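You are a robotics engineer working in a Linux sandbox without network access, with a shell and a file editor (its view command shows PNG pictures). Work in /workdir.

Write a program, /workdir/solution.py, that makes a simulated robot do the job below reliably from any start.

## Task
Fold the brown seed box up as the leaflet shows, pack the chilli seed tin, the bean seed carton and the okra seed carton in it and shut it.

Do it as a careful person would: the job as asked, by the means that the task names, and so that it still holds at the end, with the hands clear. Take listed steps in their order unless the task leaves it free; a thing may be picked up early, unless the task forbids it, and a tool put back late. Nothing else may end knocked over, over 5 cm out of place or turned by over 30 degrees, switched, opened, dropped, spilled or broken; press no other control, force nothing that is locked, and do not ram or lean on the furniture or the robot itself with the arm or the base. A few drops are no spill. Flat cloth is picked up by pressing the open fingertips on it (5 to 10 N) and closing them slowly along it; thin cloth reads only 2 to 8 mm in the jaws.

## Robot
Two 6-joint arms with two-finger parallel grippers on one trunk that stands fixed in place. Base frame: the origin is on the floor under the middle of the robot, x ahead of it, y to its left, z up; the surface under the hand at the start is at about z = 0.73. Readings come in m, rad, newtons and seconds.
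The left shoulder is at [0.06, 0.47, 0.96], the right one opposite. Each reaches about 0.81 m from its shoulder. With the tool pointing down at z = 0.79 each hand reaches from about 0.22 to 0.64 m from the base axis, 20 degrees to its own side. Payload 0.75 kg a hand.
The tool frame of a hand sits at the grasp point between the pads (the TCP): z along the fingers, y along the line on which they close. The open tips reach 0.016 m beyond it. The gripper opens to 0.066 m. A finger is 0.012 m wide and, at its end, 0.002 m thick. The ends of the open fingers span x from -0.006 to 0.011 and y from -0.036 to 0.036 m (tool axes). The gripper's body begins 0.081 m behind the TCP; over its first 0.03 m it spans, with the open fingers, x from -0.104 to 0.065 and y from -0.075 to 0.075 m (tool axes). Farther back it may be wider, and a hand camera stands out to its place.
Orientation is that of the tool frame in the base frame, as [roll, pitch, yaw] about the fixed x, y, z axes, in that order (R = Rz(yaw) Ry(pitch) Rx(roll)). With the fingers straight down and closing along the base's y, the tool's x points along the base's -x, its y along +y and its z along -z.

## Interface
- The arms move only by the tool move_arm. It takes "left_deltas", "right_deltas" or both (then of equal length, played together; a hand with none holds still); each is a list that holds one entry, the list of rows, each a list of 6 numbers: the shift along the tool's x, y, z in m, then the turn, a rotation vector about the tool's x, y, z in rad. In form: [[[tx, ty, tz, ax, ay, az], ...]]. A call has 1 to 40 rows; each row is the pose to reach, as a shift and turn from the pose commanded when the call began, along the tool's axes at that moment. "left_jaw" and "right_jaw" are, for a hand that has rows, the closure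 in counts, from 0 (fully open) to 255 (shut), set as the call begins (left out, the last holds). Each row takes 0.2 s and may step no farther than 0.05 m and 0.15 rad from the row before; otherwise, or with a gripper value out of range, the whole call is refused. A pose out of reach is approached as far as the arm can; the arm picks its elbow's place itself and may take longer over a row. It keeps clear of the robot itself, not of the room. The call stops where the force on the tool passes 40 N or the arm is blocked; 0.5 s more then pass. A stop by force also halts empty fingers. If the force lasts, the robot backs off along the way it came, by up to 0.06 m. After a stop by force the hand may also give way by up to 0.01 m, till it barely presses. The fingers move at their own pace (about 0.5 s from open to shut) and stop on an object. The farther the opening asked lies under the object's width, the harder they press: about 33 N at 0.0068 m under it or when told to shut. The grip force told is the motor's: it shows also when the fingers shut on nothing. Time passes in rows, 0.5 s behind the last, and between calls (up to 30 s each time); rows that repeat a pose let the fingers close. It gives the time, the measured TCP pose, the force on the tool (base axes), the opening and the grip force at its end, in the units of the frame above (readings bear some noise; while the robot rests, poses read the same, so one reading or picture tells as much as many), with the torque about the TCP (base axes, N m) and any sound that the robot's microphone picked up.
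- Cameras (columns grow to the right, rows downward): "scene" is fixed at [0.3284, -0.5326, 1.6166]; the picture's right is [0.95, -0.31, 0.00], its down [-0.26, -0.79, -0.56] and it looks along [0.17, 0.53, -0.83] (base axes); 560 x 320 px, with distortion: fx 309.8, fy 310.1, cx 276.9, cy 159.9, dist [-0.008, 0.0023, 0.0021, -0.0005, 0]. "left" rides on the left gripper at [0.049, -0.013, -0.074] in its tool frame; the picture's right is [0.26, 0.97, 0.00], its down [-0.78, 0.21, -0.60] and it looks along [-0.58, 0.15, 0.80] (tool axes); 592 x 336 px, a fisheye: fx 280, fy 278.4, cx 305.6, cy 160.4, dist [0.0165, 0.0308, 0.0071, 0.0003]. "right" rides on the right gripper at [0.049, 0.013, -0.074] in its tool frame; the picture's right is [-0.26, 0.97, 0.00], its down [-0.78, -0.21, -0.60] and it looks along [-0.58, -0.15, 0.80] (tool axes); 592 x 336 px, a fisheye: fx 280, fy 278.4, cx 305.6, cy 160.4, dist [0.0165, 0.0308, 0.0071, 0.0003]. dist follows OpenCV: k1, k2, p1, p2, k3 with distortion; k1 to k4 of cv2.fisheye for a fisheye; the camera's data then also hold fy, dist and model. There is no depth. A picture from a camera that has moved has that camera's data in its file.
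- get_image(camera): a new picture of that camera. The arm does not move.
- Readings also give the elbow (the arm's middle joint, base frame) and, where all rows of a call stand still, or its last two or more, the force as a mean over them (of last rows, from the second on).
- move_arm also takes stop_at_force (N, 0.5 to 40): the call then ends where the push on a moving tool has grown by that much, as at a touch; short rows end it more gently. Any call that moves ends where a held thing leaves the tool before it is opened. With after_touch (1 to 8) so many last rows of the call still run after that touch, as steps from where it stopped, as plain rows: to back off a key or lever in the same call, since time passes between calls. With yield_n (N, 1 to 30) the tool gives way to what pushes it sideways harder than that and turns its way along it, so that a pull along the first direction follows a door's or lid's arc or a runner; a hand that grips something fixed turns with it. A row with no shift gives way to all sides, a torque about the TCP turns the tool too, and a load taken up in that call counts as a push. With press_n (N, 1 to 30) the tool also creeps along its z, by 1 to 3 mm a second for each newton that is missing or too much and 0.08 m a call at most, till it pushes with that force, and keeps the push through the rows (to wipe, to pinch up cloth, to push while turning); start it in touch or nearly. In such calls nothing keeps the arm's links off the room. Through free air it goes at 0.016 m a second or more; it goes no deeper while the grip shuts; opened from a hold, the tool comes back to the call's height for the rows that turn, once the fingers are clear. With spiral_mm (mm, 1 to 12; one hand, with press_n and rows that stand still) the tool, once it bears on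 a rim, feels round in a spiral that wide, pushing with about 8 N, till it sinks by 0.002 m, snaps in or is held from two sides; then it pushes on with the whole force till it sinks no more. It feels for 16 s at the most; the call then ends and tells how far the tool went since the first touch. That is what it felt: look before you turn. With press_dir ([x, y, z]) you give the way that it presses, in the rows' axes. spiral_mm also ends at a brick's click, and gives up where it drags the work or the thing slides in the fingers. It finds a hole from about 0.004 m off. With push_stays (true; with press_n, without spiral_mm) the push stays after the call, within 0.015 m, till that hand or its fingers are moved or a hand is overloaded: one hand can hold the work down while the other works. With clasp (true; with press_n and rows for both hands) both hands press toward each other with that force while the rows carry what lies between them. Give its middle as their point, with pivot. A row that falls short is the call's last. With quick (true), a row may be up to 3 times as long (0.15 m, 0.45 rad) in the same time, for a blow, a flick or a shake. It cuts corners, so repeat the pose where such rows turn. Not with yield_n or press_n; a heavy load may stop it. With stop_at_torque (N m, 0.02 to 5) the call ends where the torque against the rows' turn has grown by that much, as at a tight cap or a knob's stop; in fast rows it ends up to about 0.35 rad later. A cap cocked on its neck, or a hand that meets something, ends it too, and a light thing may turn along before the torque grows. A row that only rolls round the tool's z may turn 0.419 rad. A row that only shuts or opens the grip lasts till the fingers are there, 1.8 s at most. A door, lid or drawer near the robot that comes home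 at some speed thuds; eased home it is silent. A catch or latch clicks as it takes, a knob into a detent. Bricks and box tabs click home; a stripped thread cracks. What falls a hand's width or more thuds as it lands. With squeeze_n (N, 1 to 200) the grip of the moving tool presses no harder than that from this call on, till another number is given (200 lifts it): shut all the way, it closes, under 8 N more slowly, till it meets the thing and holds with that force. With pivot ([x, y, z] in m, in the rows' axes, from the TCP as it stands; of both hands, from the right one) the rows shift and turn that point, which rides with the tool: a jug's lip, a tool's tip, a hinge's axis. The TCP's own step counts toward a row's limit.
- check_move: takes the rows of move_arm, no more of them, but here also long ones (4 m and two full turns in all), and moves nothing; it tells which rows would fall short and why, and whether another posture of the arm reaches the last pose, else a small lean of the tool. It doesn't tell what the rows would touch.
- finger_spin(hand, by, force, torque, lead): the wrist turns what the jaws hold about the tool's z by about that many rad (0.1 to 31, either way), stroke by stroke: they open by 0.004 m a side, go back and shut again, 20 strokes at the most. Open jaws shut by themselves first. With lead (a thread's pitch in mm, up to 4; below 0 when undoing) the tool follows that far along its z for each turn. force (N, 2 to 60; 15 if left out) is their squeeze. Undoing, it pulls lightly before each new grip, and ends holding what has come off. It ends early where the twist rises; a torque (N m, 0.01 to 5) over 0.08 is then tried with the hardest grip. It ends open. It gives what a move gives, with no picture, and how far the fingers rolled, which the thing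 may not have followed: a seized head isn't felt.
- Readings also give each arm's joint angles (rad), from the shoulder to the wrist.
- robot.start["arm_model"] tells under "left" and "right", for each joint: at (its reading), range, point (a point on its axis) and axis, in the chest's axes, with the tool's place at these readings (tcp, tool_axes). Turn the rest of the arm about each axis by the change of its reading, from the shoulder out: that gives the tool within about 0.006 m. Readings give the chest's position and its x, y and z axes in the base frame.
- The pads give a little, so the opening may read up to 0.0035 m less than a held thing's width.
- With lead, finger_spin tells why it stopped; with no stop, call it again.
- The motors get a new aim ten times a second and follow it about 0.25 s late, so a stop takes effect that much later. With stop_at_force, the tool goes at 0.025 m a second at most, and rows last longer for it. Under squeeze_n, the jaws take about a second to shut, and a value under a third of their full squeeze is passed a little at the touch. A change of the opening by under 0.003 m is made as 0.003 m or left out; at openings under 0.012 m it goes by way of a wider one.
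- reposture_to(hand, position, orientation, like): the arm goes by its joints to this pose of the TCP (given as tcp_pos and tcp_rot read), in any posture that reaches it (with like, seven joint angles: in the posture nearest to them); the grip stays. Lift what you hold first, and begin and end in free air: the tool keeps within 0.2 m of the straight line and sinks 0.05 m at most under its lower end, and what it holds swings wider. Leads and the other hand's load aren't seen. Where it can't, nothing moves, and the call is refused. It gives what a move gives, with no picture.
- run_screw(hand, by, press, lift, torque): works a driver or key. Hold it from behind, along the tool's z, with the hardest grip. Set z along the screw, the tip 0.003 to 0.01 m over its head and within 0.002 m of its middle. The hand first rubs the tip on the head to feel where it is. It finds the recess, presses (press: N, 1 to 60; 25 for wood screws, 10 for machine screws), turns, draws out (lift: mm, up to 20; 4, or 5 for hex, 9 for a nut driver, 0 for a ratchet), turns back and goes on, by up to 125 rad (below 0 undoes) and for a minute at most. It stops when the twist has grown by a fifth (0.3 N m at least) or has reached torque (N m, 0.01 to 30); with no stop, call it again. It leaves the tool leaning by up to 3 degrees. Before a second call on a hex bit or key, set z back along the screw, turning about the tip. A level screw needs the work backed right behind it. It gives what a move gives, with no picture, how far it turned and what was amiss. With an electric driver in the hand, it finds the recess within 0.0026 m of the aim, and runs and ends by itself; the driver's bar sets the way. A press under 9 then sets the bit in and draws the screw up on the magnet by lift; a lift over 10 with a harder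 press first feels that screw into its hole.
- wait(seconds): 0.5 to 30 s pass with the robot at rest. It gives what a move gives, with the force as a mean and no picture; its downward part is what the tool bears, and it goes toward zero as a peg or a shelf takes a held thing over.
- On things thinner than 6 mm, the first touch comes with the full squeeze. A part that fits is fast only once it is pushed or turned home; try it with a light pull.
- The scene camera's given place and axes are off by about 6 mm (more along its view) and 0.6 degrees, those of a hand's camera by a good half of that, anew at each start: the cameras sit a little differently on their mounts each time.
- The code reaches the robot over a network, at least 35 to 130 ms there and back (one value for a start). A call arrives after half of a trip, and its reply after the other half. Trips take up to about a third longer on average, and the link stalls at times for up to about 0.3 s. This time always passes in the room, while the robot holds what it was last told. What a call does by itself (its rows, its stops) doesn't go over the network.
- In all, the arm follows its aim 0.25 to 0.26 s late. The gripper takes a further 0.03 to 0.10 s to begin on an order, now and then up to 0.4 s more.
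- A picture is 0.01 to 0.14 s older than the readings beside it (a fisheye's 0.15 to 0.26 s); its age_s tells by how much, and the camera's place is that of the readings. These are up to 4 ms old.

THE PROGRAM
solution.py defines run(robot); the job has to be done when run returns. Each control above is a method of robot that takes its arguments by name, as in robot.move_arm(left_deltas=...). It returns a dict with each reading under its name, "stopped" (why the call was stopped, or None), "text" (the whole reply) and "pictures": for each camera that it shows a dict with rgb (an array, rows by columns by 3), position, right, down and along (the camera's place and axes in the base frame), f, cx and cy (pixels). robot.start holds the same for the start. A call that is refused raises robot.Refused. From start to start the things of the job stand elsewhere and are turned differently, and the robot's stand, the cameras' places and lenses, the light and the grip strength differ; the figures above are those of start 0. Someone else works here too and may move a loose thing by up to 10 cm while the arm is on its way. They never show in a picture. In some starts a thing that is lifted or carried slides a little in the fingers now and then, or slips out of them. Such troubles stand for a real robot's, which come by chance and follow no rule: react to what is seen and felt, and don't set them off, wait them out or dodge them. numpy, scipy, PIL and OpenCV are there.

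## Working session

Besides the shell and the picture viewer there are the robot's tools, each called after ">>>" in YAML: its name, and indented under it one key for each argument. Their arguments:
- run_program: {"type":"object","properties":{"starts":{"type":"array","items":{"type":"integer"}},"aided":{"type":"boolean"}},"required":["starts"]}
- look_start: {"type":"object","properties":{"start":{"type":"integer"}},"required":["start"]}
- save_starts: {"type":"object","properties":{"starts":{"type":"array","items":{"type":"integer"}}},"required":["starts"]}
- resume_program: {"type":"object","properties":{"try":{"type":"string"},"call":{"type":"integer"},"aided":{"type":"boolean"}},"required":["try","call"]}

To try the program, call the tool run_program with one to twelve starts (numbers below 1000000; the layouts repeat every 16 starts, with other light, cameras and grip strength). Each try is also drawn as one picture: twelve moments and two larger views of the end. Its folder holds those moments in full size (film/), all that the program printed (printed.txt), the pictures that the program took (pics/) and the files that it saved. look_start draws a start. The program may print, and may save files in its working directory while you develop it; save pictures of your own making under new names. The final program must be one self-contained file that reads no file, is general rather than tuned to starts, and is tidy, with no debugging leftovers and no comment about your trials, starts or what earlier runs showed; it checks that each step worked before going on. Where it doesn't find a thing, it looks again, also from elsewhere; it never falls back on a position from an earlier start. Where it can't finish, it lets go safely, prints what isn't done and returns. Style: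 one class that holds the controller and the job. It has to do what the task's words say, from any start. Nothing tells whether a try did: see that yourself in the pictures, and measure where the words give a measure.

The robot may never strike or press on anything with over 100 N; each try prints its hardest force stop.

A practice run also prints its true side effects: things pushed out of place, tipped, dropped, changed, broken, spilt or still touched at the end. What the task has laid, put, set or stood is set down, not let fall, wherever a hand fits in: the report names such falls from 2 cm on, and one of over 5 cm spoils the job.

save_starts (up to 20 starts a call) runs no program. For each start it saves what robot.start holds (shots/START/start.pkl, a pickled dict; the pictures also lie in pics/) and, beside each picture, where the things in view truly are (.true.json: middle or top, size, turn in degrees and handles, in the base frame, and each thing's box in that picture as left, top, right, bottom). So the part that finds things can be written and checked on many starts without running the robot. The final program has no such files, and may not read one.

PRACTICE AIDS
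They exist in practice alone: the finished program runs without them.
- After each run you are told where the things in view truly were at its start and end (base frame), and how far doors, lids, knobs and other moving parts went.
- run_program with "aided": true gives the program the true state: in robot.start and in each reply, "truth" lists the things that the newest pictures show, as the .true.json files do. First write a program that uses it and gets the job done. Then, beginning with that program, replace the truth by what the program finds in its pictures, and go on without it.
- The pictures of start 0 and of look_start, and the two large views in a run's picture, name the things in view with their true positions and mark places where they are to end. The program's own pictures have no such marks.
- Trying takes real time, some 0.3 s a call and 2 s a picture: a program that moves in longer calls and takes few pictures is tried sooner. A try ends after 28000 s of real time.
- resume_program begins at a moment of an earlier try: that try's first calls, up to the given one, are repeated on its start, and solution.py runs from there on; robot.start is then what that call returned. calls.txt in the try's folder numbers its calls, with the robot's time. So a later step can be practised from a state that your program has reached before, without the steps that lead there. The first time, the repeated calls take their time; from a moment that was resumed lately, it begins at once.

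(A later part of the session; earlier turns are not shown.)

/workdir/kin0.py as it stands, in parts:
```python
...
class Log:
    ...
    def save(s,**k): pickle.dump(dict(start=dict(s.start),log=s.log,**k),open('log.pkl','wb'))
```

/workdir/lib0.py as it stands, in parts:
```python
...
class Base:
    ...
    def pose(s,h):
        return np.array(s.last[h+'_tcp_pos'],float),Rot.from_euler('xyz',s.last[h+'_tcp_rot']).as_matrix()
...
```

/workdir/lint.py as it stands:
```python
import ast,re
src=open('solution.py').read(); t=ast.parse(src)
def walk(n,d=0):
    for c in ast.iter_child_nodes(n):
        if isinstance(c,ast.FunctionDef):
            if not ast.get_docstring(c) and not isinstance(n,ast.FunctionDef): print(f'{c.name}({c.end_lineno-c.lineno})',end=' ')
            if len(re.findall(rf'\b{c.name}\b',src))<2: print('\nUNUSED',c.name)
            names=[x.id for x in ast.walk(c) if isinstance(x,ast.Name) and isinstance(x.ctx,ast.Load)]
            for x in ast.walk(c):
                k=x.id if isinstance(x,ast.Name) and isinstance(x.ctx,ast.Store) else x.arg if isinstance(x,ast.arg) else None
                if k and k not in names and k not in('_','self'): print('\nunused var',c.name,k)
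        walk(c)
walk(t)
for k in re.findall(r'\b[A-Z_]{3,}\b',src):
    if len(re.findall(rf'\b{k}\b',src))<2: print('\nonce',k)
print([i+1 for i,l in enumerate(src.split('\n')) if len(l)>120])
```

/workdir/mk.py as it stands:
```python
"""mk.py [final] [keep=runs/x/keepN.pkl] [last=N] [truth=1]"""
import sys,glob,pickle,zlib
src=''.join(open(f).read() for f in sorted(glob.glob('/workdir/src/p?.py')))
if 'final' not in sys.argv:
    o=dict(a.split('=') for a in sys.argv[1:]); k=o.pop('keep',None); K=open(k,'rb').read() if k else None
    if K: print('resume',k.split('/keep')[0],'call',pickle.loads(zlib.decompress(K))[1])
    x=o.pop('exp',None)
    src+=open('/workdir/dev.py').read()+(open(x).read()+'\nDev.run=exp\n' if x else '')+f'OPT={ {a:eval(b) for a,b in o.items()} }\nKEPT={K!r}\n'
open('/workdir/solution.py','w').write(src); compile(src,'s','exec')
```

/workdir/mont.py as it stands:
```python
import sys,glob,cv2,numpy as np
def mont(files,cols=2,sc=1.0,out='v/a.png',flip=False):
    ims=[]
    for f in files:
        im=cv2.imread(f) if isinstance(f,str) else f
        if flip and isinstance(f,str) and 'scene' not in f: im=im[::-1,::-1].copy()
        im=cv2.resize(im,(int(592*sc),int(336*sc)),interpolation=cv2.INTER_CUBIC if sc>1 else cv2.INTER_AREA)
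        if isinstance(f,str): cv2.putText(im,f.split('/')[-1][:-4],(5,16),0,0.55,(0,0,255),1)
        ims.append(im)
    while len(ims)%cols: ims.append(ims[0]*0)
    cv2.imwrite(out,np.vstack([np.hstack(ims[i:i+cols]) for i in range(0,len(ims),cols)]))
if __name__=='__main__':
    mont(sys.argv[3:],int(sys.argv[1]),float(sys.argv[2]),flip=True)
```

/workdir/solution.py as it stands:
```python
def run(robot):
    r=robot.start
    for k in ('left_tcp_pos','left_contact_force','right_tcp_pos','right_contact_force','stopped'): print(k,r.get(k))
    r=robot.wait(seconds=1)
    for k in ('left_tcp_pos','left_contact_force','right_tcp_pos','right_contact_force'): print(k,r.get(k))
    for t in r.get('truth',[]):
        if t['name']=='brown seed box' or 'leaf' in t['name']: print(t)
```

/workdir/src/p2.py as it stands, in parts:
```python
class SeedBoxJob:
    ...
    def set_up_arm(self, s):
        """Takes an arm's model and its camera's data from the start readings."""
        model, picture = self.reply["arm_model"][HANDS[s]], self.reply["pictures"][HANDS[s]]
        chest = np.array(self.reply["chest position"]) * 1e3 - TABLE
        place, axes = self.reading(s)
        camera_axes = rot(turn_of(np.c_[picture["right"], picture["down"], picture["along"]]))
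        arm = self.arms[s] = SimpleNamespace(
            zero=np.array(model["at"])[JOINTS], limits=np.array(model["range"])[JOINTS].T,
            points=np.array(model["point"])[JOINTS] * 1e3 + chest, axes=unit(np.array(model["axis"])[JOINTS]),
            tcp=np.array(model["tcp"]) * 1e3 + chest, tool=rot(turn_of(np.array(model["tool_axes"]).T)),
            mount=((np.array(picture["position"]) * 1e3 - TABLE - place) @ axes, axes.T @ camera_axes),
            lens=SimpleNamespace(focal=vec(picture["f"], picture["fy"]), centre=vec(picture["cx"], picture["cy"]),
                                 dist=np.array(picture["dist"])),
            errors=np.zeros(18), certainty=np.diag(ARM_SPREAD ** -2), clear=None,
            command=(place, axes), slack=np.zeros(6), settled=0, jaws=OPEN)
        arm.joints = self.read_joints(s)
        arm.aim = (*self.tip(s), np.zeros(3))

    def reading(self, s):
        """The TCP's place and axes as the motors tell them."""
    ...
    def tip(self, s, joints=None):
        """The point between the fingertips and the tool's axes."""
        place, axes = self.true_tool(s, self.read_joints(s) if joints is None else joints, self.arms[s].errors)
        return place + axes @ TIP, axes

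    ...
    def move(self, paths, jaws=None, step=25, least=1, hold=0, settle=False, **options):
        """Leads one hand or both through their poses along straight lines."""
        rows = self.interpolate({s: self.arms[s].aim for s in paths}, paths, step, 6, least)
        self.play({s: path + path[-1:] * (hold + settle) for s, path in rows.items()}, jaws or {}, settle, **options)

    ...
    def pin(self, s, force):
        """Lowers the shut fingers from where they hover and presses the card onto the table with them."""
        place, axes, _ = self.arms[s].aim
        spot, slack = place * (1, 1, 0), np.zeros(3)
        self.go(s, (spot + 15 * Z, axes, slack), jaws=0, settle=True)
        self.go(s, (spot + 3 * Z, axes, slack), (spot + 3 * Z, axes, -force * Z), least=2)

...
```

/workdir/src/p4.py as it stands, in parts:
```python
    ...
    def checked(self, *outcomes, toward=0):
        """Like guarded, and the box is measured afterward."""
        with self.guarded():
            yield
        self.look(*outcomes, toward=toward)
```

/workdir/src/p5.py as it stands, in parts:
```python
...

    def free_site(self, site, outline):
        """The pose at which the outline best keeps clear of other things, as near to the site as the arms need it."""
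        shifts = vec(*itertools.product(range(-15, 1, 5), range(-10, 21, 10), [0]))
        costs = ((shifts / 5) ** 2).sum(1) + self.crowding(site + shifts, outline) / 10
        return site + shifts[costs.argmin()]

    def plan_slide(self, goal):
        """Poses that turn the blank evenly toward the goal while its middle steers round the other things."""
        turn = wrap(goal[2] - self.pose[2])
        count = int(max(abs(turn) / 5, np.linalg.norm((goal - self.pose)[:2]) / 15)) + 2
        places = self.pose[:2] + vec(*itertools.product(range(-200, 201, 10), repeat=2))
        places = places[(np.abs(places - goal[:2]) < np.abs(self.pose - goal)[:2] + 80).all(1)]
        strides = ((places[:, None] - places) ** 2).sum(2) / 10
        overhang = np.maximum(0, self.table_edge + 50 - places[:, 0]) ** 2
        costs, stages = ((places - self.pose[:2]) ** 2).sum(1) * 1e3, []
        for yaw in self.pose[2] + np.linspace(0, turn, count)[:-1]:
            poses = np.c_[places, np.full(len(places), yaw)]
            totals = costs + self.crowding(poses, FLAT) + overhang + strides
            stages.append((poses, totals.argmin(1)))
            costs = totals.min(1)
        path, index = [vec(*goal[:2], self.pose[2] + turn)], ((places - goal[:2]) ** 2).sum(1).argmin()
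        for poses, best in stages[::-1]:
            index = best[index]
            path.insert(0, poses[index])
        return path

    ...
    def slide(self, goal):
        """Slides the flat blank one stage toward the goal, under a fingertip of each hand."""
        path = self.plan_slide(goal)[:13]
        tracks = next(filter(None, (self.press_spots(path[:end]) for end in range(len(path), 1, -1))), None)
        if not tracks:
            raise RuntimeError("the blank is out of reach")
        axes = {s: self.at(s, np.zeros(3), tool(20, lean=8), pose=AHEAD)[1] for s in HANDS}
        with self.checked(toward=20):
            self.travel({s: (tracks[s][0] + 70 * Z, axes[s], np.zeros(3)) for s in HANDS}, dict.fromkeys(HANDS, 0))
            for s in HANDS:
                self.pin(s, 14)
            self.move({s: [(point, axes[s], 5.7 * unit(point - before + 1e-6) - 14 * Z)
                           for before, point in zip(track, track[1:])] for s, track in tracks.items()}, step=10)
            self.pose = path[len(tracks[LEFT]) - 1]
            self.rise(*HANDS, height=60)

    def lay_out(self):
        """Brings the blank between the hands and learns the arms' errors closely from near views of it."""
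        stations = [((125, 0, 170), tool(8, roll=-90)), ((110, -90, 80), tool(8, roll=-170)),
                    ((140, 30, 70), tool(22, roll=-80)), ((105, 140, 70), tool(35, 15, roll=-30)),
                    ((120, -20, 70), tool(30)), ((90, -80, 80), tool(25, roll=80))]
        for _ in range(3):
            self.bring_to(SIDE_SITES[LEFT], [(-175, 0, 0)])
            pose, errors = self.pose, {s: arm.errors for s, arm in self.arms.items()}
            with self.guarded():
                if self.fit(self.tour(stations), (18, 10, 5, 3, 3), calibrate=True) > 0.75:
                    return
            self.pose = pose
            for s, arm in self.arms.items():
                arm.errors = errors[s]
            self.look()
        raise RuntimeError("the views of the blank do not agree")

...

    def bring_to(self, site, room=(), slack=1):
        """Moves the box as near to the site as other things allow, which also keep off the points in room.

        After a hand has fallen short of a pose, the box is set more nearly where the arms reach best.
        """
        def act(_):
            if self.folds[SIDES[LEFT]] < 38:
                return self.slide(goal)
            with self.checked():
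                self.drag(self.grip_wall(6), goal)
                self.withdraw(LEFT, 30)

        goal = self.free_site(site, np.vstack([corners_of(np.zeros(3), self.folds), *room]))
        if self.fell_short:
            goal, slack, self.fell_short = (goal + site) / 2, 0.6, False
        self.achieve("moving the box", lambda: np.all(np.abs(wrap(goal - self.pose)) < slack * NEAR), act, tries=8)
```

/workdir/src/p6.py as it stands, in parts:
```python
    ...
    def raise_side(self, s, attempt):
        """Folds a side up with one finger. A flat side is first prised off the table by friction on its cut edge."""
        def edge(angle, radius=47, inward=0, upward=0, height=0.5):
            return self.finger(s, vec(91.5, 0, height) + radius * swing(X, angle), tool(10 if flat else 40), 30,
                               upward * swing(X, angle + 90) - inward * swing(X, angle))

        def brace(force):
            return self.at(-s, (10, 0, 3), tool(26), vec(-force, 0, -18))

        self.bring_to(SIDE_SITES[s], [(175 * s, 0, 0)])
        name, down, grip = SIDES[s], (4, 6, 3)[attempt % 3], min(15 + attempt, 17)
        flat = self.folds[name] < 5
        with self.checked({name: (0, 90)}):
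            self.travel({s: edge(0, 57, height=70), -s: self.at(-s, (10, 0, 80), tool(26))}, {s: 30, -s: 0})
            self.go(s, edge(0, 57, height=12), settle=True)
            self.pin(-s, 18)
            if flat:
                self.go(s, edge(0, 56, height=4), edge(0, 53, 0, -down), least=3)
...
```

```bash
cd /workdir && cat ed.py t11.py && python3 - <<'E'
import re
def sub(f,a,b):
    s=open(f).read(); assert s.count(a)==1,(f,a,s.count(a)); open(f,'w').write(s.replace(a,b))
sub('src/p2.py',"slack=np.zeros(6), settled=0, jaws=OPEN)","slack=np.zeros(6), settled=0, stops=0, jaws=OPEN)")
sub('src/p2.py',"""                arm.aim = (*self.tip(s), np.zeros(3))
            raise RuntimeError(f"a move was cut short""","""                arm.aim = (*self.tip(s), np.zeros(3))
                arm.stops += f"{HANDS[s]} hand" in (self.reply["stopped"] or "")
            raise RuntimeError(f"a move was cut short""")
sub('src/p5.py','''    def free_site(self, site, outline):
        """The pose at which the outline best keeps clear of other things, as near to the site as the arms need it."""
        shifts = vec(*itertools.product(range(-15, 1, 5), range(-10, 21, 10), [0]))''','''    def free_site(self, site, outline, leeway):
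        """The pose near the site, up to leeway toward the robot, where the outline best keeps clear of other things."""
        shifts = vec(*itertools.product(range(-leeway, 1, 5), range(-10, 21, 10), [0]))''')
sub('src/p5.py','''/ 15)) + 2
''','''/ 15)) + 2
        if count < 5:
            return [self.pose, vec(*goal[:2], self.pose[2] + turn)]
''')
sub('src/p5.py','''        """Slides the flat blank one stage toward the goal, under a fingertip of each hand."""
''','''        """Slides the flat blank one stage toward the goal, under a fingertip of each hand.

        A soft arm wedges itself down when it pushes outward, so one that has been stopped presses less.
        """
''')
sub('src/p5.py','''        with self.checked(toward=20):
''','''        press = {s: max(14 - 2.5 * arm.stops, 7) for s, arm in self.arms.items()}
        with self.checked(toward=20):
''')
sub('src/p5.py',"self.pin(s, 14)\n            self.move({s: [(point","self.pin(s, press[s])\n            self.move({s: [(point")
sub('src/p5.py',"- 14 * Z)","- press[s] * Z)")
sub('src/p5.py',"self.bring_to(SIDE_SITES[LEFT], [(-175, 0, 0)])","self.bring_to(SIDE_SITES[LEFT], [(-175, 0, 0)], leeway=35)")
sub('src/p6.py',"self.bring_to(SIDE_SITES[s], [(175 * s, 0, 0)])","self.bring_to(SIDE_SITES[s], [(175 * s, 0, 0)], leeway=35)")
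sub('src/p5.py',"room=(), slack=1):","room=(), slack=1, leeway=15):")
sub('src/p5.py',"self.folds), *room]))","self.folds), *room]), leeway)")
E
python3 mk.py final && python3 lint.py; cat runs/087_start5014/printed.txt; for r in 086_start343 086_start359; do echo == $r; grep -v "^  NOTE" runs/$r/out.txt | cut -c1-150 | head -40; done
```

```text
import glob
def sub(a,b,n=1):
    hits=[f for f in sorted(glob.glob('/workdir/src/p?.py')) if a in open(f).read()]
    c=sum(open(f).read().count(a) for f in hits)
    assert c==n or (n==0 and c),(c,a)
    for f in hits: t=open(f).read(); open(f,'w').write(t.replace(a,b))
def method(text):
    """replaces the method (with decorators) of the same name"""
    import re
    name=re.search(r'def (\w+)',text).group(1); ind=re.search(r'( *)def ',text).group(1)
    for f in sorted(glob.glob('/workdir/src/p?.py')):
        t=open(f).read(); m=re.search(rf'^(?:{ind}@.*\n)*{ind}def {name}\(.*\n(?:(?:{ind} .*)?\n)*',t,re.M)
        if m: open(f,'w').write(t[:m.start()]+('' if 'DELETE' in text else text.strip('\n')+('\n\n' if ind else '\n\n\n'))+t[m.end():]); return
    assert 0,name
from off import *
LY=pickle.load(open('layouts.pkl','rb')); O=pickle.load(open('obs2.pkl','rb'))
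j=SeedBoxJob.__new__(SeedBoxJob)
F0=dict.fromkeys(HINGES,0.); F1={**F0,'left side':88,'right side':88}; F2={**F1,**dict.fromkeys(EARS.values(),88),**dict(zip(FRONT,(90,82,98)))}; F3={**F2,'flap':64,'left wing':92,'right wing':92}
S=[(SIDE_SITES[-1],F0,[(-175,0,0)]),(SIDE_SITES[1],F0,[(175,0,0)]),(TRAY_SITE,F1,[]),(LID_SITES[1],F2,ELBOW_ROOM),(LID_SITES[-1],F2,ELBOW_ROOM),(PACK_SITE,F3,ELBOW_ROOM[1:2])]
for k,T in LY.items():
    it={n:SimpleNamespace(place=vec(*T[n]['centre'][:2],0)*1e3,yaw=T[n]['yaw']) for n in ITEMS}; o=f'{k:2d}'
    for site,F,room in S:
        out=np.vstack([corners_of(np.zeros(3),F),*room])
        j.items=it; j.obstacles=np.zeros((0,3)); a=25-np.sqrt(j.crowding(vec(*site),out))
        j.items={}; j.obstacles=O.get(k,np.zeros((0,3))); b=25-np.sqrt(j.crowding(vec(*site),out))
        j.items=it; sh=j.free_site(site,out)-site
        o+=f' |{a:3.0f}{b:4.0f} '+(','.join(f'{x:.0f}' for x in sh) if sh.any() else '').ljust(11)
    print(o)
vec(1) unit(1) sin(1) cos(1) wrap(1) __init__(15) 
UNUSED __init__
width(1) read_joints(1) wait(2) fold_ears(2) fold_front(1) fold_inner_wall(2) fold_lid(4) fold_back(1) shut(1) run(9) run(1) 
once INTER_LINEAR

once CC_STAT_AREA

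once RETR_EXTERNAL

once CHAIN_APPROX_NONE
[]
The box is folded, packed and shut.
== 086_start343
STEP 0 finding the things #0 t=0
  cal q0.98 #18 [355.2  70.6 199.2] err [-1.8  5.6  0.2]
STEP 1 laying the blank out #18 t=18
Letting go, as a move was cut short: stopped in row 34 (left hand): the force on the tool passed its limit at 40 N (the readings are from after the st
  look0 q0.06 #28 [357.6  75.1 215.7] err [ 21.6  14.1 -29.3]
  look1 q0.94 #28 [334.   67.3 244.9] err [-2.   6.3 -0.1]
  look2 q0.97 #38 [349.8  53.6 251.8] err [-2.2  5.6 -0.2]
  cal q0.90 #56 [351.1  52.  251.8] err [-0.9  4.  -0.2]
STEP 2 folding the sides #56 t=92
  look3 q0.97 #69 [351.1  51.2 251.4] err [-0.9  4.2  0.4] ls=13(14)
  look4 q0.96 #79 [351.5  50.9 251.4] err [-0.5  3.9  0.4] ls=52(53)
  look5 q0.97 #88 [348.4  16.5 -72.4] err [-1.6  3.5 -0.4]
  look6 q0.97 #101 [350.5  16.3 -71.5] err [-0.5  3.3  0.5] rs=13(13)
  look7 q0.97 #111 [350.1  17.1 -71.5] err [-0.9  3.1  0.5] rs=51(53)
  look8 q0.95 #120 [ 346.9   38.1 -104.5] err [-1.1  4.1  0.5]
  look9 q0.95 #129 [ 345.2   35.5 -105. ] err [-0.8  3.5 -0. ] ls=89(90) lfe=-19(-17) lbe=-17(-17) rs=88(89) rfe=-17(-16) rbe=-15(-16)
STEP 3 folding the ears #129 t=285
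Letting go, as a move was cut short: right hand out of reach, approached as far as the arm can: row 2 (row 2: the arm would meet the robot's body; sho
  look10 q0.95 #136 [ 345.    35.5 -105. ] err [-1.   3.5 -0. ]
  look11 q0.96 #145 [ 361.2   34.4 -105. ] err [-0.8  3.4  0. ]
  look12 q0.97 #159 [ 358.3   33.  -104.9] err [-0.7  4.   0.1] rfe=95(89)!
  look13 q0.95 #168 [ 340.5   37.8 -104.6] err [-1.5  3.8  0.4] ls=85(86) rfe=96(89)!
  look14 q0.95 #182 [ 340.    40.5 -104.5] err [-1.   3.5  0.5] lfe=90(86) rfe=95(89)!
  look15 q0.93 #196 [ 342.    39.8 -103.8] err [-1.   3.8  0.2] rs=86(86) rfe=92(89) rbe=84(85)
  look16 q0.95 #210 [ 342.    39.3 -103.6] err [-1.   3.3  0.4] lbe=84(86)
STEP 4 folding the front wall #210 t=490
Letting go, as a move was cut short: left hand out of reach, approached as far as the arm can: row 3 (row 3: the arm would meet the robot's body; shor
  look17 q0.98 #220 [ 343.1   36.5 -102.8] err [-0.9  3.5  0.2] lfe=91(86)! rfe=89(89)
  look18 q0.96 #229 [ 362.8   32.4 -104.5] err [-0.2  3.4  0.5] lfe=90(86)
  look19 q0.94 #247 [ 364.    27.4 -103. ] err [-0.   3.4 -0. ] fw=45(44) lfe=90(86)
STEP 5 locking the inner wall #247 t=575
  look20 q0.95 #256 [ 344.    37.7 -104.5] err [-0.   3.7  0.5] lfe=90(86) rfe=92(89)
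  look21 q0.98 #271 [ 343.4   37.3 -104.4] err [-0.6  3.3 -0.4] wt=50(45)
Letting go, as a move was cut short: left hand out of reach, approached as far as the arm can: row 3 (row 3: the arm would meet the robot's body; shor
  look22 q0.95 #279 [ 328.1    4.6 -103.4] err [-0.9  3.6 -0.4] fw=42(44)
  look23 q0.84 #279 [ 328.1    4.5 -103.3] err [-0.9  3.5 -0.3] fw=48(44) wt=65(45)! iw=55(1)!
  look24 q0.97 #288 [ 361.7   30.6 -104.8] err [-0.3  3.6  0.2] fw=43(44) wt=49(45) iw=-1(1)
  look25 q0.94 #310 [ 359.6   27.5 -104.4] err [-0.4  3.5 -0.4] fw=90(90) wt=82(81) iw=98(98) ls=90(90) rs=90(90)
STEP 6 folding the flap and the wings #310 t=736
  look26 q0.95 #319 [ 329.3   83.  -112. ] err [-0.7  3.  -0. ]
== 086_start359
STEP 0 finding the things #0 t=0
  cal q0.99 #18 [355.6  68.7 199.1] err [-1.4  3.7  0.1]
STEP 1 laying the blank out #18 t=18
  look0 q0.98 #28 [355.5  66.7 246.6] err [-1.5  3.7 -0.4]
  look1 q0.98 #38 [352.   53.9 251.9] err [-2.   3.9 -0.1]
  cal q0.87 #56 [351.8  54.7 252.2] err [-2.2  4.7  0.2]
STEP 2 folding the sides #56 t=90
  look2 q0.97 #69 [351.5  54.  251.9] err [-1.5  5.  -0.1] ls=13(14)
  look3 q0.97 #79 [352.2  55.1 251.7] err [-1.8  5.1 -0.3] ls=53(53)
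  look4 q0.96 #88 [350.4  17.7 -72. ] err [-1.6  3.7 -0. ]
  look5 q0.96 #101 [351.   17.6 -71.4] err [-2.   3.6  0.6] rs=10(12)
  look6 q0.95 #111 [351.2  17.7 -71.4] err [-1.8  3.7  0.6] rs=50(53)
  look7 q0.93 #120 [ 346.1   38.7 -104.8] err [-1.9  4.7  0.2]
  look8 q0.97 #129 [ 345.8   36.6 -104.8] err [-1.2  4.6  0.2] ls=88(89) lfe=-13(-14) lbe=-14(-14) rs=89(89) rfe=-16(-16) rbe=-16(-16)
STEP 3 folding the ears #129 t=283
Letting go, as a move was cut short: right hand out of reach, approached as far as the arm can: row 3 (row 3: the arm would meet the robot's body; sho
  look9 q0.96 #136 [ 345.8   37.  -104.8] err [-1.2  5.   0.2]
  look10 q0.88 #145 [ 359.9   32.8 -105. ] err [-1.1  4.8  0. ]
  look11 q0.96 #159 [ 357.2   32.  -104.9] err [-0.8  5.   0.1] ls=84(85) rfe=90(89)
  look12 q0.94 #168 [ 344.2   38.  -104.5] err [-0.8  5.   0.5]
  look13 q0.95 #182 [ 343.3   40.8 -105.1] err [-0.7  4.8 -0.1] ls=87(88) lfe=89(86)
  look14 q0.94 #196 [ 344.3   40.  -104.9] err [-0.7  5.   0.1] rbe=85(85)
  look15 q0.95 #210 [ 343.9   40.  -104.7] err [-1.1  5.   0.3] lbe=85(86)
STEP 4 folding the front wall #210 t=486
Letting go, as a move was cut short: left hand out of reach, approached as far as the arm can: row 5 (row 5: the arm would meet the robot's body; shor
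  look16 q0.97 #220 [ 343.7   38.5 -104.1] err [-0.3  4.5 -0.1]
  look17 q0.96 #229 [ 359.9   32.8 -104.9] err [-1.1  4.8  0.1]
  look18 q0.96 #247 [ 360.4   30.6 -103.2] err [-0.6  4.6 -0.2] fw=46(45)
STEP 5 locking the inner wall #247 t=570
  look19 q0.96 #256 [ 344.7   37.7 -104.7] err [-0.3  4.7  0.3]
  look20 q0.97 #271 [ 344.6   37.2 -104.8] err [-0.4  4.2  0.2] wt=50(47)
Letting go, as a move was cut short: left hand out of reach, approached as far as the arm can: row 2 (row 2: the arm would meet the robot's body; shor
  look21 q0.97 #279 [ 329.5    3.8 -103.9] err [-0.5  4.8  0.1] fw=43(45)
  look22 q0.86 #279 [ 329.4    3.8 -103.9] err [-0.6  4.8  0.1] fw=49(45) wt=63(46)! iw=59(1)!
  look23 q0.96 #288 [ 359.3   33.6 -105.4] err [-0.7  4.6 -0.4] fw=45(45) wt=49(46) iw=-1(1)
  look24 q0.95 #312 [ 357.5   31.5 -104.9] err [-0.5  4.5  0.1] fw=90(90) wt=82(82) iw=98(97) ls=90(90)
STEP 6 folding the flap and the wings #312 t=734
  look25 q0.94 #321 [ 329.1   84.  -111.9] err [-0.9  5.   0.1]
  look26 q0.98 #336 [ 329.    82.4 -111.9] err [-1.   4.4  0.1] l=13(14)
  look27 q0.98 #348 [ 328.4   85.5 -112.6] err [-0.6  4.5  0.4] f=64(63)
```

View /workdir/runs/087_start5014/film.png

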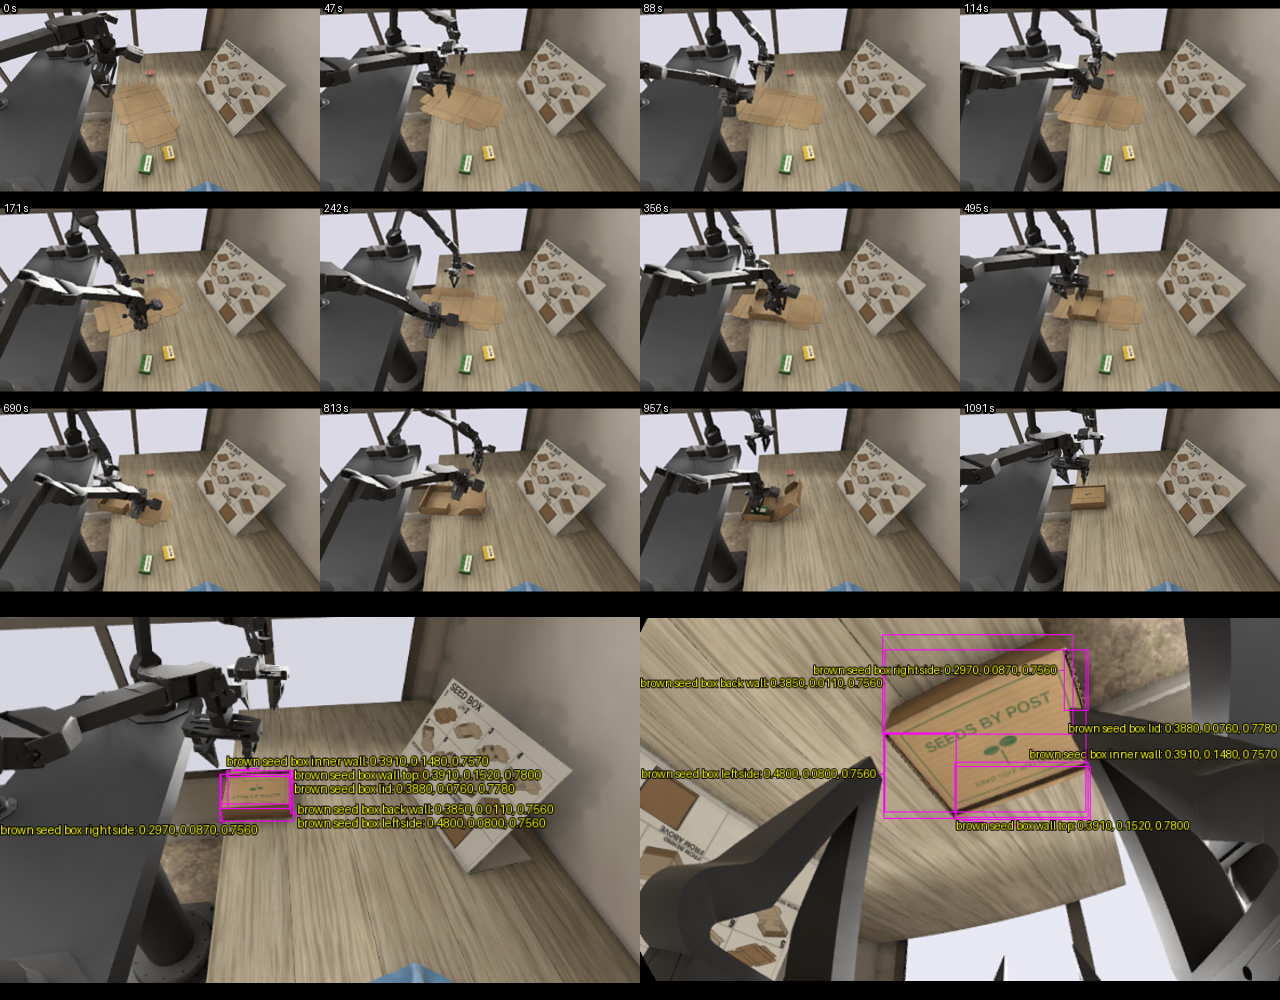

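```bash
cd /workdir && awk '/get_image/{if(!p)printf "%s(%s) ",$1,$2; p=1; next}{p=0}' runs/087_start5014/calls.txt; echo; awk '/get_image/{if(!p)printf "%s(%s) ",$1,$2; p=1; next}{p=0}' runs/087_start4004/calls.txt; echo; python3 -c "
from PIL import Image,ImageDraw
import glob
fs=sorted(glob.glob('runs/087_start5014/pics/*_left.png'))
print(len(fs))
sel=fs[14:38]
W=Image.new('RGB',(355*4,202*6))
for i,f in enumerate(sel):
    im=Image.open(f).resize((355,202),Image.LANCZOS); ImageDraw.Draw(im).text((3,3),f[-12:-9],fill='red'); W.paste(im,((i%4)*355,(i//4)*202))
W.save('/tmp/a.png')
"
```

```text
2(1.6) 5(4.0) 8(6.7) 11(9.8) 14(11.9) 17(16.5) 27(46.6) 37(66.9) 40(68.4) 43(72.8) 46(77.5) 49(81.2) 52(83.4) 55(87.8) 68(118.8) 78(144.0) 87(162.2) 100(192.1) 110(216.9) 119(235.2) 128(275.4) 142(312.2) 156(347.7) 170(384.3) 179(402.2) 193(436.8) 202(454.2) 216(490.5) 234(536.1) 243(553.6) 258(599.0) 278(646.6) 287(673.3) 302(713.4) 314(749.6) 325(782.8) 334(807.8) 345(838.9) 354(864.6) 368(906.0) 372(912.7) 374(914.3) 383(936.5) 387(942.5) 389(944.1) 398(966.5) 402(972.6) 404(974.0) 413(994.8) 422(1020.6) 441(1091.2) 
2(1.7) 5(4.2) 8(7.0) 11(10.3) 14(12.5) 17(17.2) 27(49.0) 37(72.2) 47(92.1) 50(93.7) 53(98.2) 56(103.1) 59(106.9) 62(109.2) 65(113.7) 78(145.2) 88(170.5) 97(189.1) 110(219.7) 120(245.0) 129(263.6) 138(304.1) 152(341.5) 166(377.2) 180(414.9) 194(451.6) 212(498.9) 227(545.0) 247(593.2) 256(619.6) 271(660.6) 283(697.6) 294(731.1) 303(757.0) 314(788.6) 323(814.7) 337(856.1) 341(863.0) 343(864.7) 352(887.3) 356(893.1) 358(894.8) 367(918.0) 371(924.2) 373(925.8) 382(946.8) 391(973.0) 411(1045.4) 
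48
```

View /tmp/a.png

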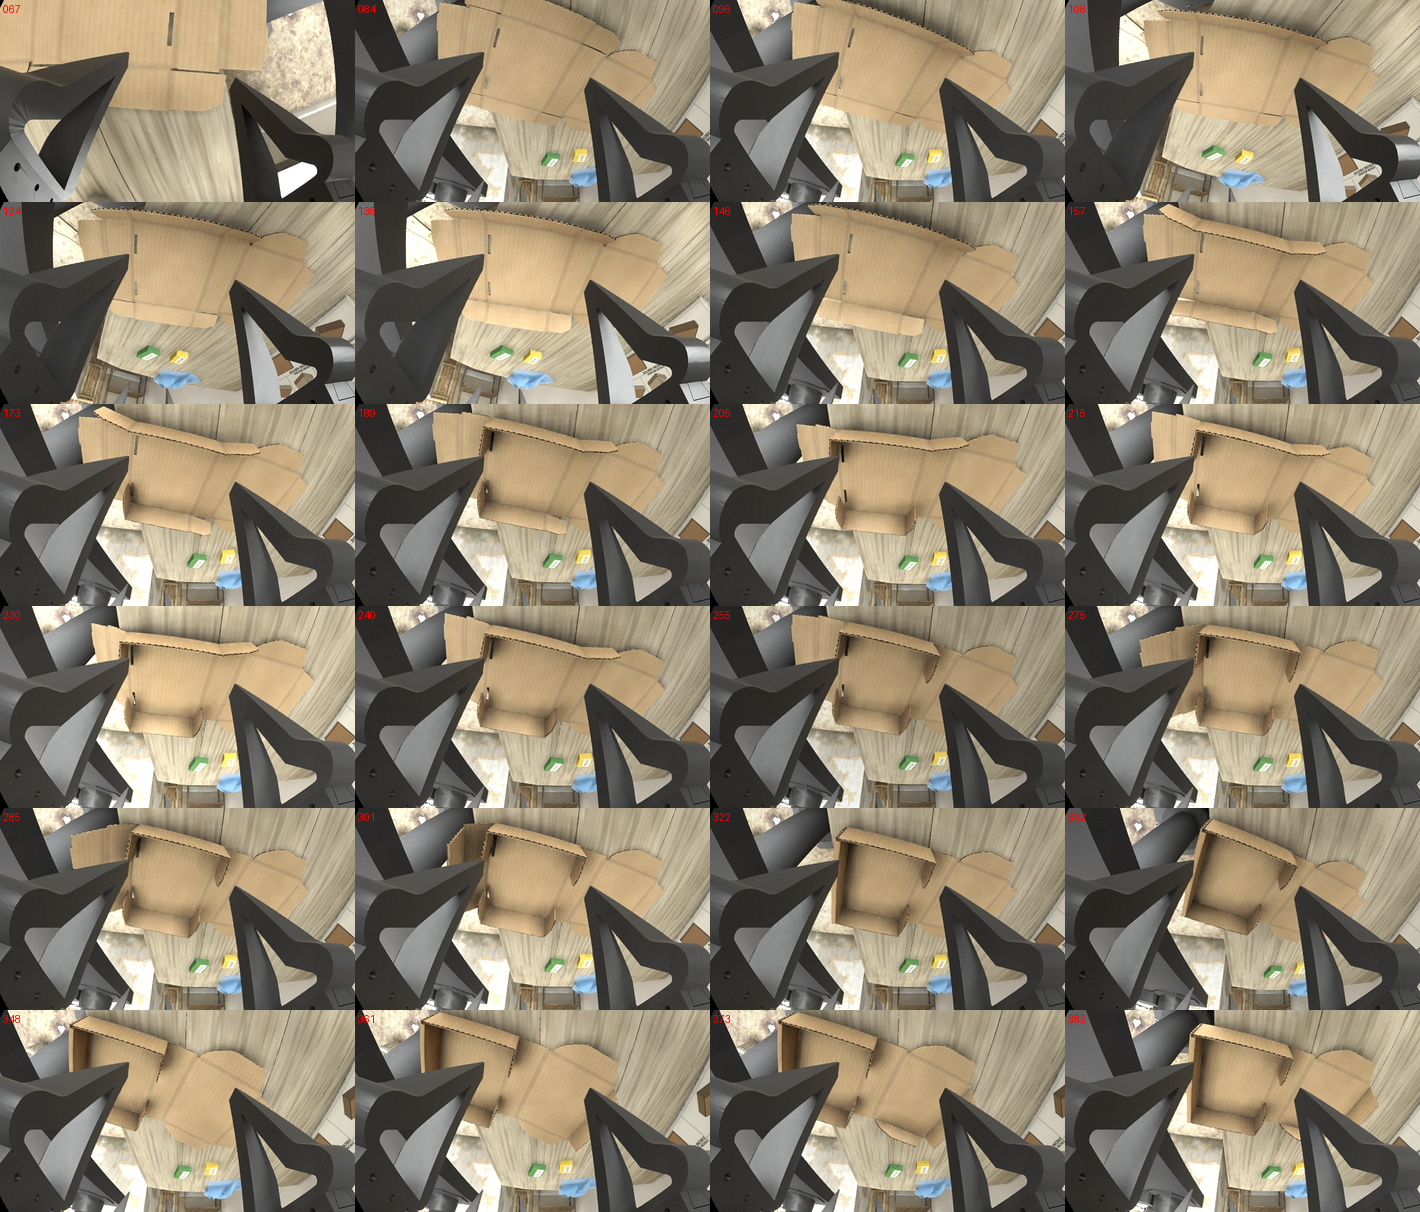

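```bash
cd /workdir && cat off.py && cat dry.py && ls shots && ls -d runs/*/log.pkl | wc -l
```

```text
"""offline helpers"""
import pickle,glob,sys,time,numpy as np
exec(''.join(open(f).read() for f in sorted(glob.glob('/workdir/src/p?.py'))))
from mont import mont
np.set_printoptions(precision=2,suppress=True,linewidth=200)
class Fake:
    Refused=KeyError
    def __init__(s,start): s.start=start
    def get_image(s,camera): return {'pictures':{camera:{'rgb':s.rgb}}}
def mkview(j,s,rgb,joints=None):
    j.robot.rgb=rgb; v=SeedBoxJob.snap(j,s)
    if joints is not None: v.joints=joints
    return v
def overlay(j,v,sc=1,reach=3):
    im=cv2.resize(v.rgb[...,::-1],None,fx=sc,fy=sc,interpolation=cv2.INTER_CUBIC)
    m=j.match(v,j.camera(v),placed(j.pose,j.folds),EDGED,reach)
    for p,a,o,st in zip(m.pixels,m.across,m.offsets,m.strength):
        cv2.circle(im,tuple(((p+.5)*sc*8-4).astype(int)),10,(0,255,0) if st>.3 and abs(o)<2 else (0,0,255),-1,cv2.LINE_AA,3)
    cs=cv2.findContours((cv2.resize(j.arms[v.s].clear,None,fx=sc,fy=sc)<.5).astype(np.uint8),0,1)[0]; cv2.drawContours(im,cs,-1,(255,128,0))
    return im[::-1,::-1].copy()
def flatpose(T):
    T={t['name'].replace('brown seed box','').strip():t for t in T}
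    M={'':(0,0),'right front ear':(115.7,-97.3),'left front ear':(-115.7,-97.3),'right back ear':(115.7,95),'left back ear':(-115.7,95),'right side':(115.7,0),'left side':(-115.7,0),'lid':(0,186.2),'lid flap':(0,272.2),'front wall':(0,-95.7),'back wall':(0,95.7),'inner wall':(0,-150.1),'wall top':(0,-123.2),'right lid wing':(105.2,189.1),'left lid wing':(-105.2,189.1)}
    a=np.array([complex(*M[n]) for n in M if n in T]);b=np.array([complex(*T[n]['centre'][:2])*1e3 for n in M if n in T])
    r=((b-b.mean())*(a-a.mean()).conj()).sum(); r/=abs(r); o=b.mean()-r*a.mean()
    return vec(o.real,o.imag,np.degrees(np.angle(r)))
def load(d):
    L=pickle.load(open(d+'/log.pkl','rb')); j=SeedBoxJob.__new__(SeedBoxJob); j.__dict__.update(L['state']); j.robot=Fake(None); j.read_joints=lambda s:None
    def view(i):
        p=L['pics'][i]; v=mkview(j,p['s'],cv2.imdecode(p['png'],1),p['joints']); j.develop(v); v.T=p['T']; v.n=p['n']; return v
    return j,view,L
"""dry.py layout... : kinematic run with contact checks"""
from off import *
import functools,traceback,os
from scipy.spatial import cKDTree
def _box(x,y,d,st=6):
    g=np.stack(np.meshgrid(*[np.linspace(a,b,max(2,int(abs(b-a)/st)+1)) for a,b in(x,y,d)],indexing='ij'),-1).reshape(-1,3); return g*[1,1,-1]
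@functools.lru_cache(None)
def gripper(w):
    G={'rail':_box((-28,22),(-62,62),(97,127),5),'mount':_box((-28,22),(-42-w/2,42+w/2),(82,100),5),'cam':_box((20,62),(-25,25),(78,127),5),'dummy':_box((-107,-25),(-25,25),(97,127),5),'wrist':_box((-35,30),(-35,35),(127,240),12)}
    G['f']=np.array([(x,s*(w/2+y),-d) for s in (1,-1) for d in np.arange(0,97,2.5) for x in np.linspace(-4.9-.344*min(d,62),4.9+.213*min(d,70),2+int(d/10)) for y in(.09*min(d,60),2.5+.39*min(d,60))])
    return G
short=lambda n:''.join(w[0] for w in n.split())
class Dry(SeedBoxJob):
    notes={}
    def play(self,rows,jaws,settle,**k):
        who=[f for f in traceback.extract_stack() if f.name not in('play','move','go','travel','<lambda>','photograph','tour','<listcomp>','pin','rise')][-1]; key=f'{who.name}:{who.lineno}'
        q={s:a.joints for s,a in self.arms.items()}; aim={s:a.aim for s,a in self.arms.items()}
        SeedBoxJob.play(self,rows,jaws,settle,**k); hit=set(); gap=99; far={}
        T=placed(self.pose,self.folds) if self.pose is not None else {}
        for i in range(len(next(iter(rows.values())))):
            C={}
            for s in HANDS:
                p,R,_=rows[s][i] if s in rows else aim[s]; G={g:p+P@R.T for g,P in gripper(round(self.arms[s].jaws)).items()}; C[s]=np.vstack(list(G.values()))[::3]; h=HANDS[s][0]
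                if s not in rows: continue
                q[s]=self.joints_for(s,p,R,q[s])
                if abs(q[s][4])<.15: hit.add(h+':SING')
                if abs(q[s][5])>2.9: hit.add(h+':q6')
                if np.linalg.norm(p-200*R[:,2]-self.arms[s].points[1])>578: far[h]=max(far.get(h,0),np.linalg.norm(p-200*R[:,2]-self.arms[s].points[1]))
                if ((C[s][:,0]<195)&(C[s][:,2]<100)).any(): hit.add(h+':BODY')
                for g,W in G.items():
                    if g=='f' and 'fingers' not in sys.argv: continue
                    if g!='f' and W[:,2].min()<24: hit.add(f'{h}:{g}:z')
                    for n,(Q,t) in T.items():
                        L=(W-t)@Q; L=L[np.abs(L[:,2]-1.5)<3]; P=PANELS[n]
                        if len(L) and (L@P.outward.T<(P.corners*P.outward).sum(1)+1).all(1).any(): hit.add(f'{h}:{g}:{short(n)}')
            gap=min(gap,cKDTree(C[1]).query(C[-1],distance_upper_bound=25)[0].min())
        hit|={f'{h}:far{d:.0f}' for h,d in far.items()}
        if gap<25: hit.add(f'GAP{gap:.0f}')
        if hit: print('   ',key,' '.join(sorted(hit)))
        self.sync()
    def sync(self):
        self.reply=dict(self.reply)
        for s,a in self.arms.items():
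            p,R=self.forward(s,a.joints)[:2]; h=HANDS[s]; a.command=(p,R)
            self.reply.update({h+'_tcp_pos':(p+TABLE)/1e3,h+'_tcp_rot':Rotation.from_matrix(R).as_euler('xyz'),h+'_joint angles':np.insert(a.joints,2,0),h+'_gripper_width':max(a.jaws,getattr(self,'thick',8))/1e3})
    def send(self,commands,jaws,options):
        self.t+=.2*len(next(iter(commands.values())))+.6; self.n+=1
        for s in commands:
            if jaws.get(s) is not None: self.arms[s].jaws=jaws[s]
        if any(f.name=='seat_tabs' for f in traceback.extract_stack()): self.clicks=2; self.folds.update(zip(FRONT,(90,82,98)))
    def wait(self,t): self.t+=t
    def snap(self,s): self.np+=1; return SimpleNamespace(s=s)
    def interpret(self,v,d): self.thick=8; self.folds['lid']+=14*(self.folds['lid']==78); return 1
    def fit(self,*a,**k): return 1
    def sight(self,views,name): return self.items.get(name,1) if self.folds['lid']<80 else None
    def transfer(self,s,name): self.thick=ITEMS[name].size[1]; SeedBoxJob.transfer(self,s,name); self.items[name]=SimpleNamespace(place=self.at(1,(*ITEMS[name].place,0),np.eye(3))[0],yaw=self.pose[2]+ITEMS[name].turn,misfit=1)
    def overfold_sides(self,*a): SeedBoxJob.overfold_sides(self,*a); self.folds.update({'left side':89,'right side':89})
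    def slide(self,g):
        p=self.plan_slide(g); SeedBoxJob.slide(self,g); print('   slid',self.pose,'goal',g,'clear',25-np.sqrt(self.crowding(p,FLAT)).round()[[0,-1]],25-np.sqrt(self.crowding(p,FLAT)).max().round())
    def survey(self):
        import json
        T={t['name']:t for f in glob.glob(f'shots/{self.k}/pics/*.true.json') for t in (lambda x:x if isinstance(x,list) else x['things'])(json.load(open(f)))}
        self.pose=flatpose(list(T.values())); self.items={n:SimpleNamespace(place=vec(*T[n]['centre'][:2],0)*1e3,yaw=T[n].get('yaw',0),misfit=1) if n in T else None for n in ITEMS}
        self.obstacles=np.zeros((0,3)); self.table_edge=corners_of(self.pose,self.folds)[:,0].min()
        if os.path.exists('obst.pkl'):
            o=pickle.load(open('obst.pkl','rb')).get(self.k)
            if o: self.obstacles,self.items=o
        print('   ',self.pose,len(self.obstacles))
if __name__=='__main__':
    o=dict(a.split('=') for a in sys.argv[1:] if '=' in a)
    for k in [int(a) for a in sys.argv[1:] if a.isdigit()]:
        j=Dry(Fake(pickle.load(open(f'shots/{k}/start.pkl','rb')))); j.k=k; j.t=j.n=j.np=0; print('LAYOUT',k)
        for name,f in j.steps()[:int(o.get('last',99))+1]:
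            try: f()
            except RuntimeError as e: print('FAIL',name,e); break
            if 'last' not in o: print(name,f't={j.t:.0f} n={j.n} pics={j.np}',j.pose)
0
1
10
11
12
13
14
15
2
3
4
5
6
7
8
9
113
```

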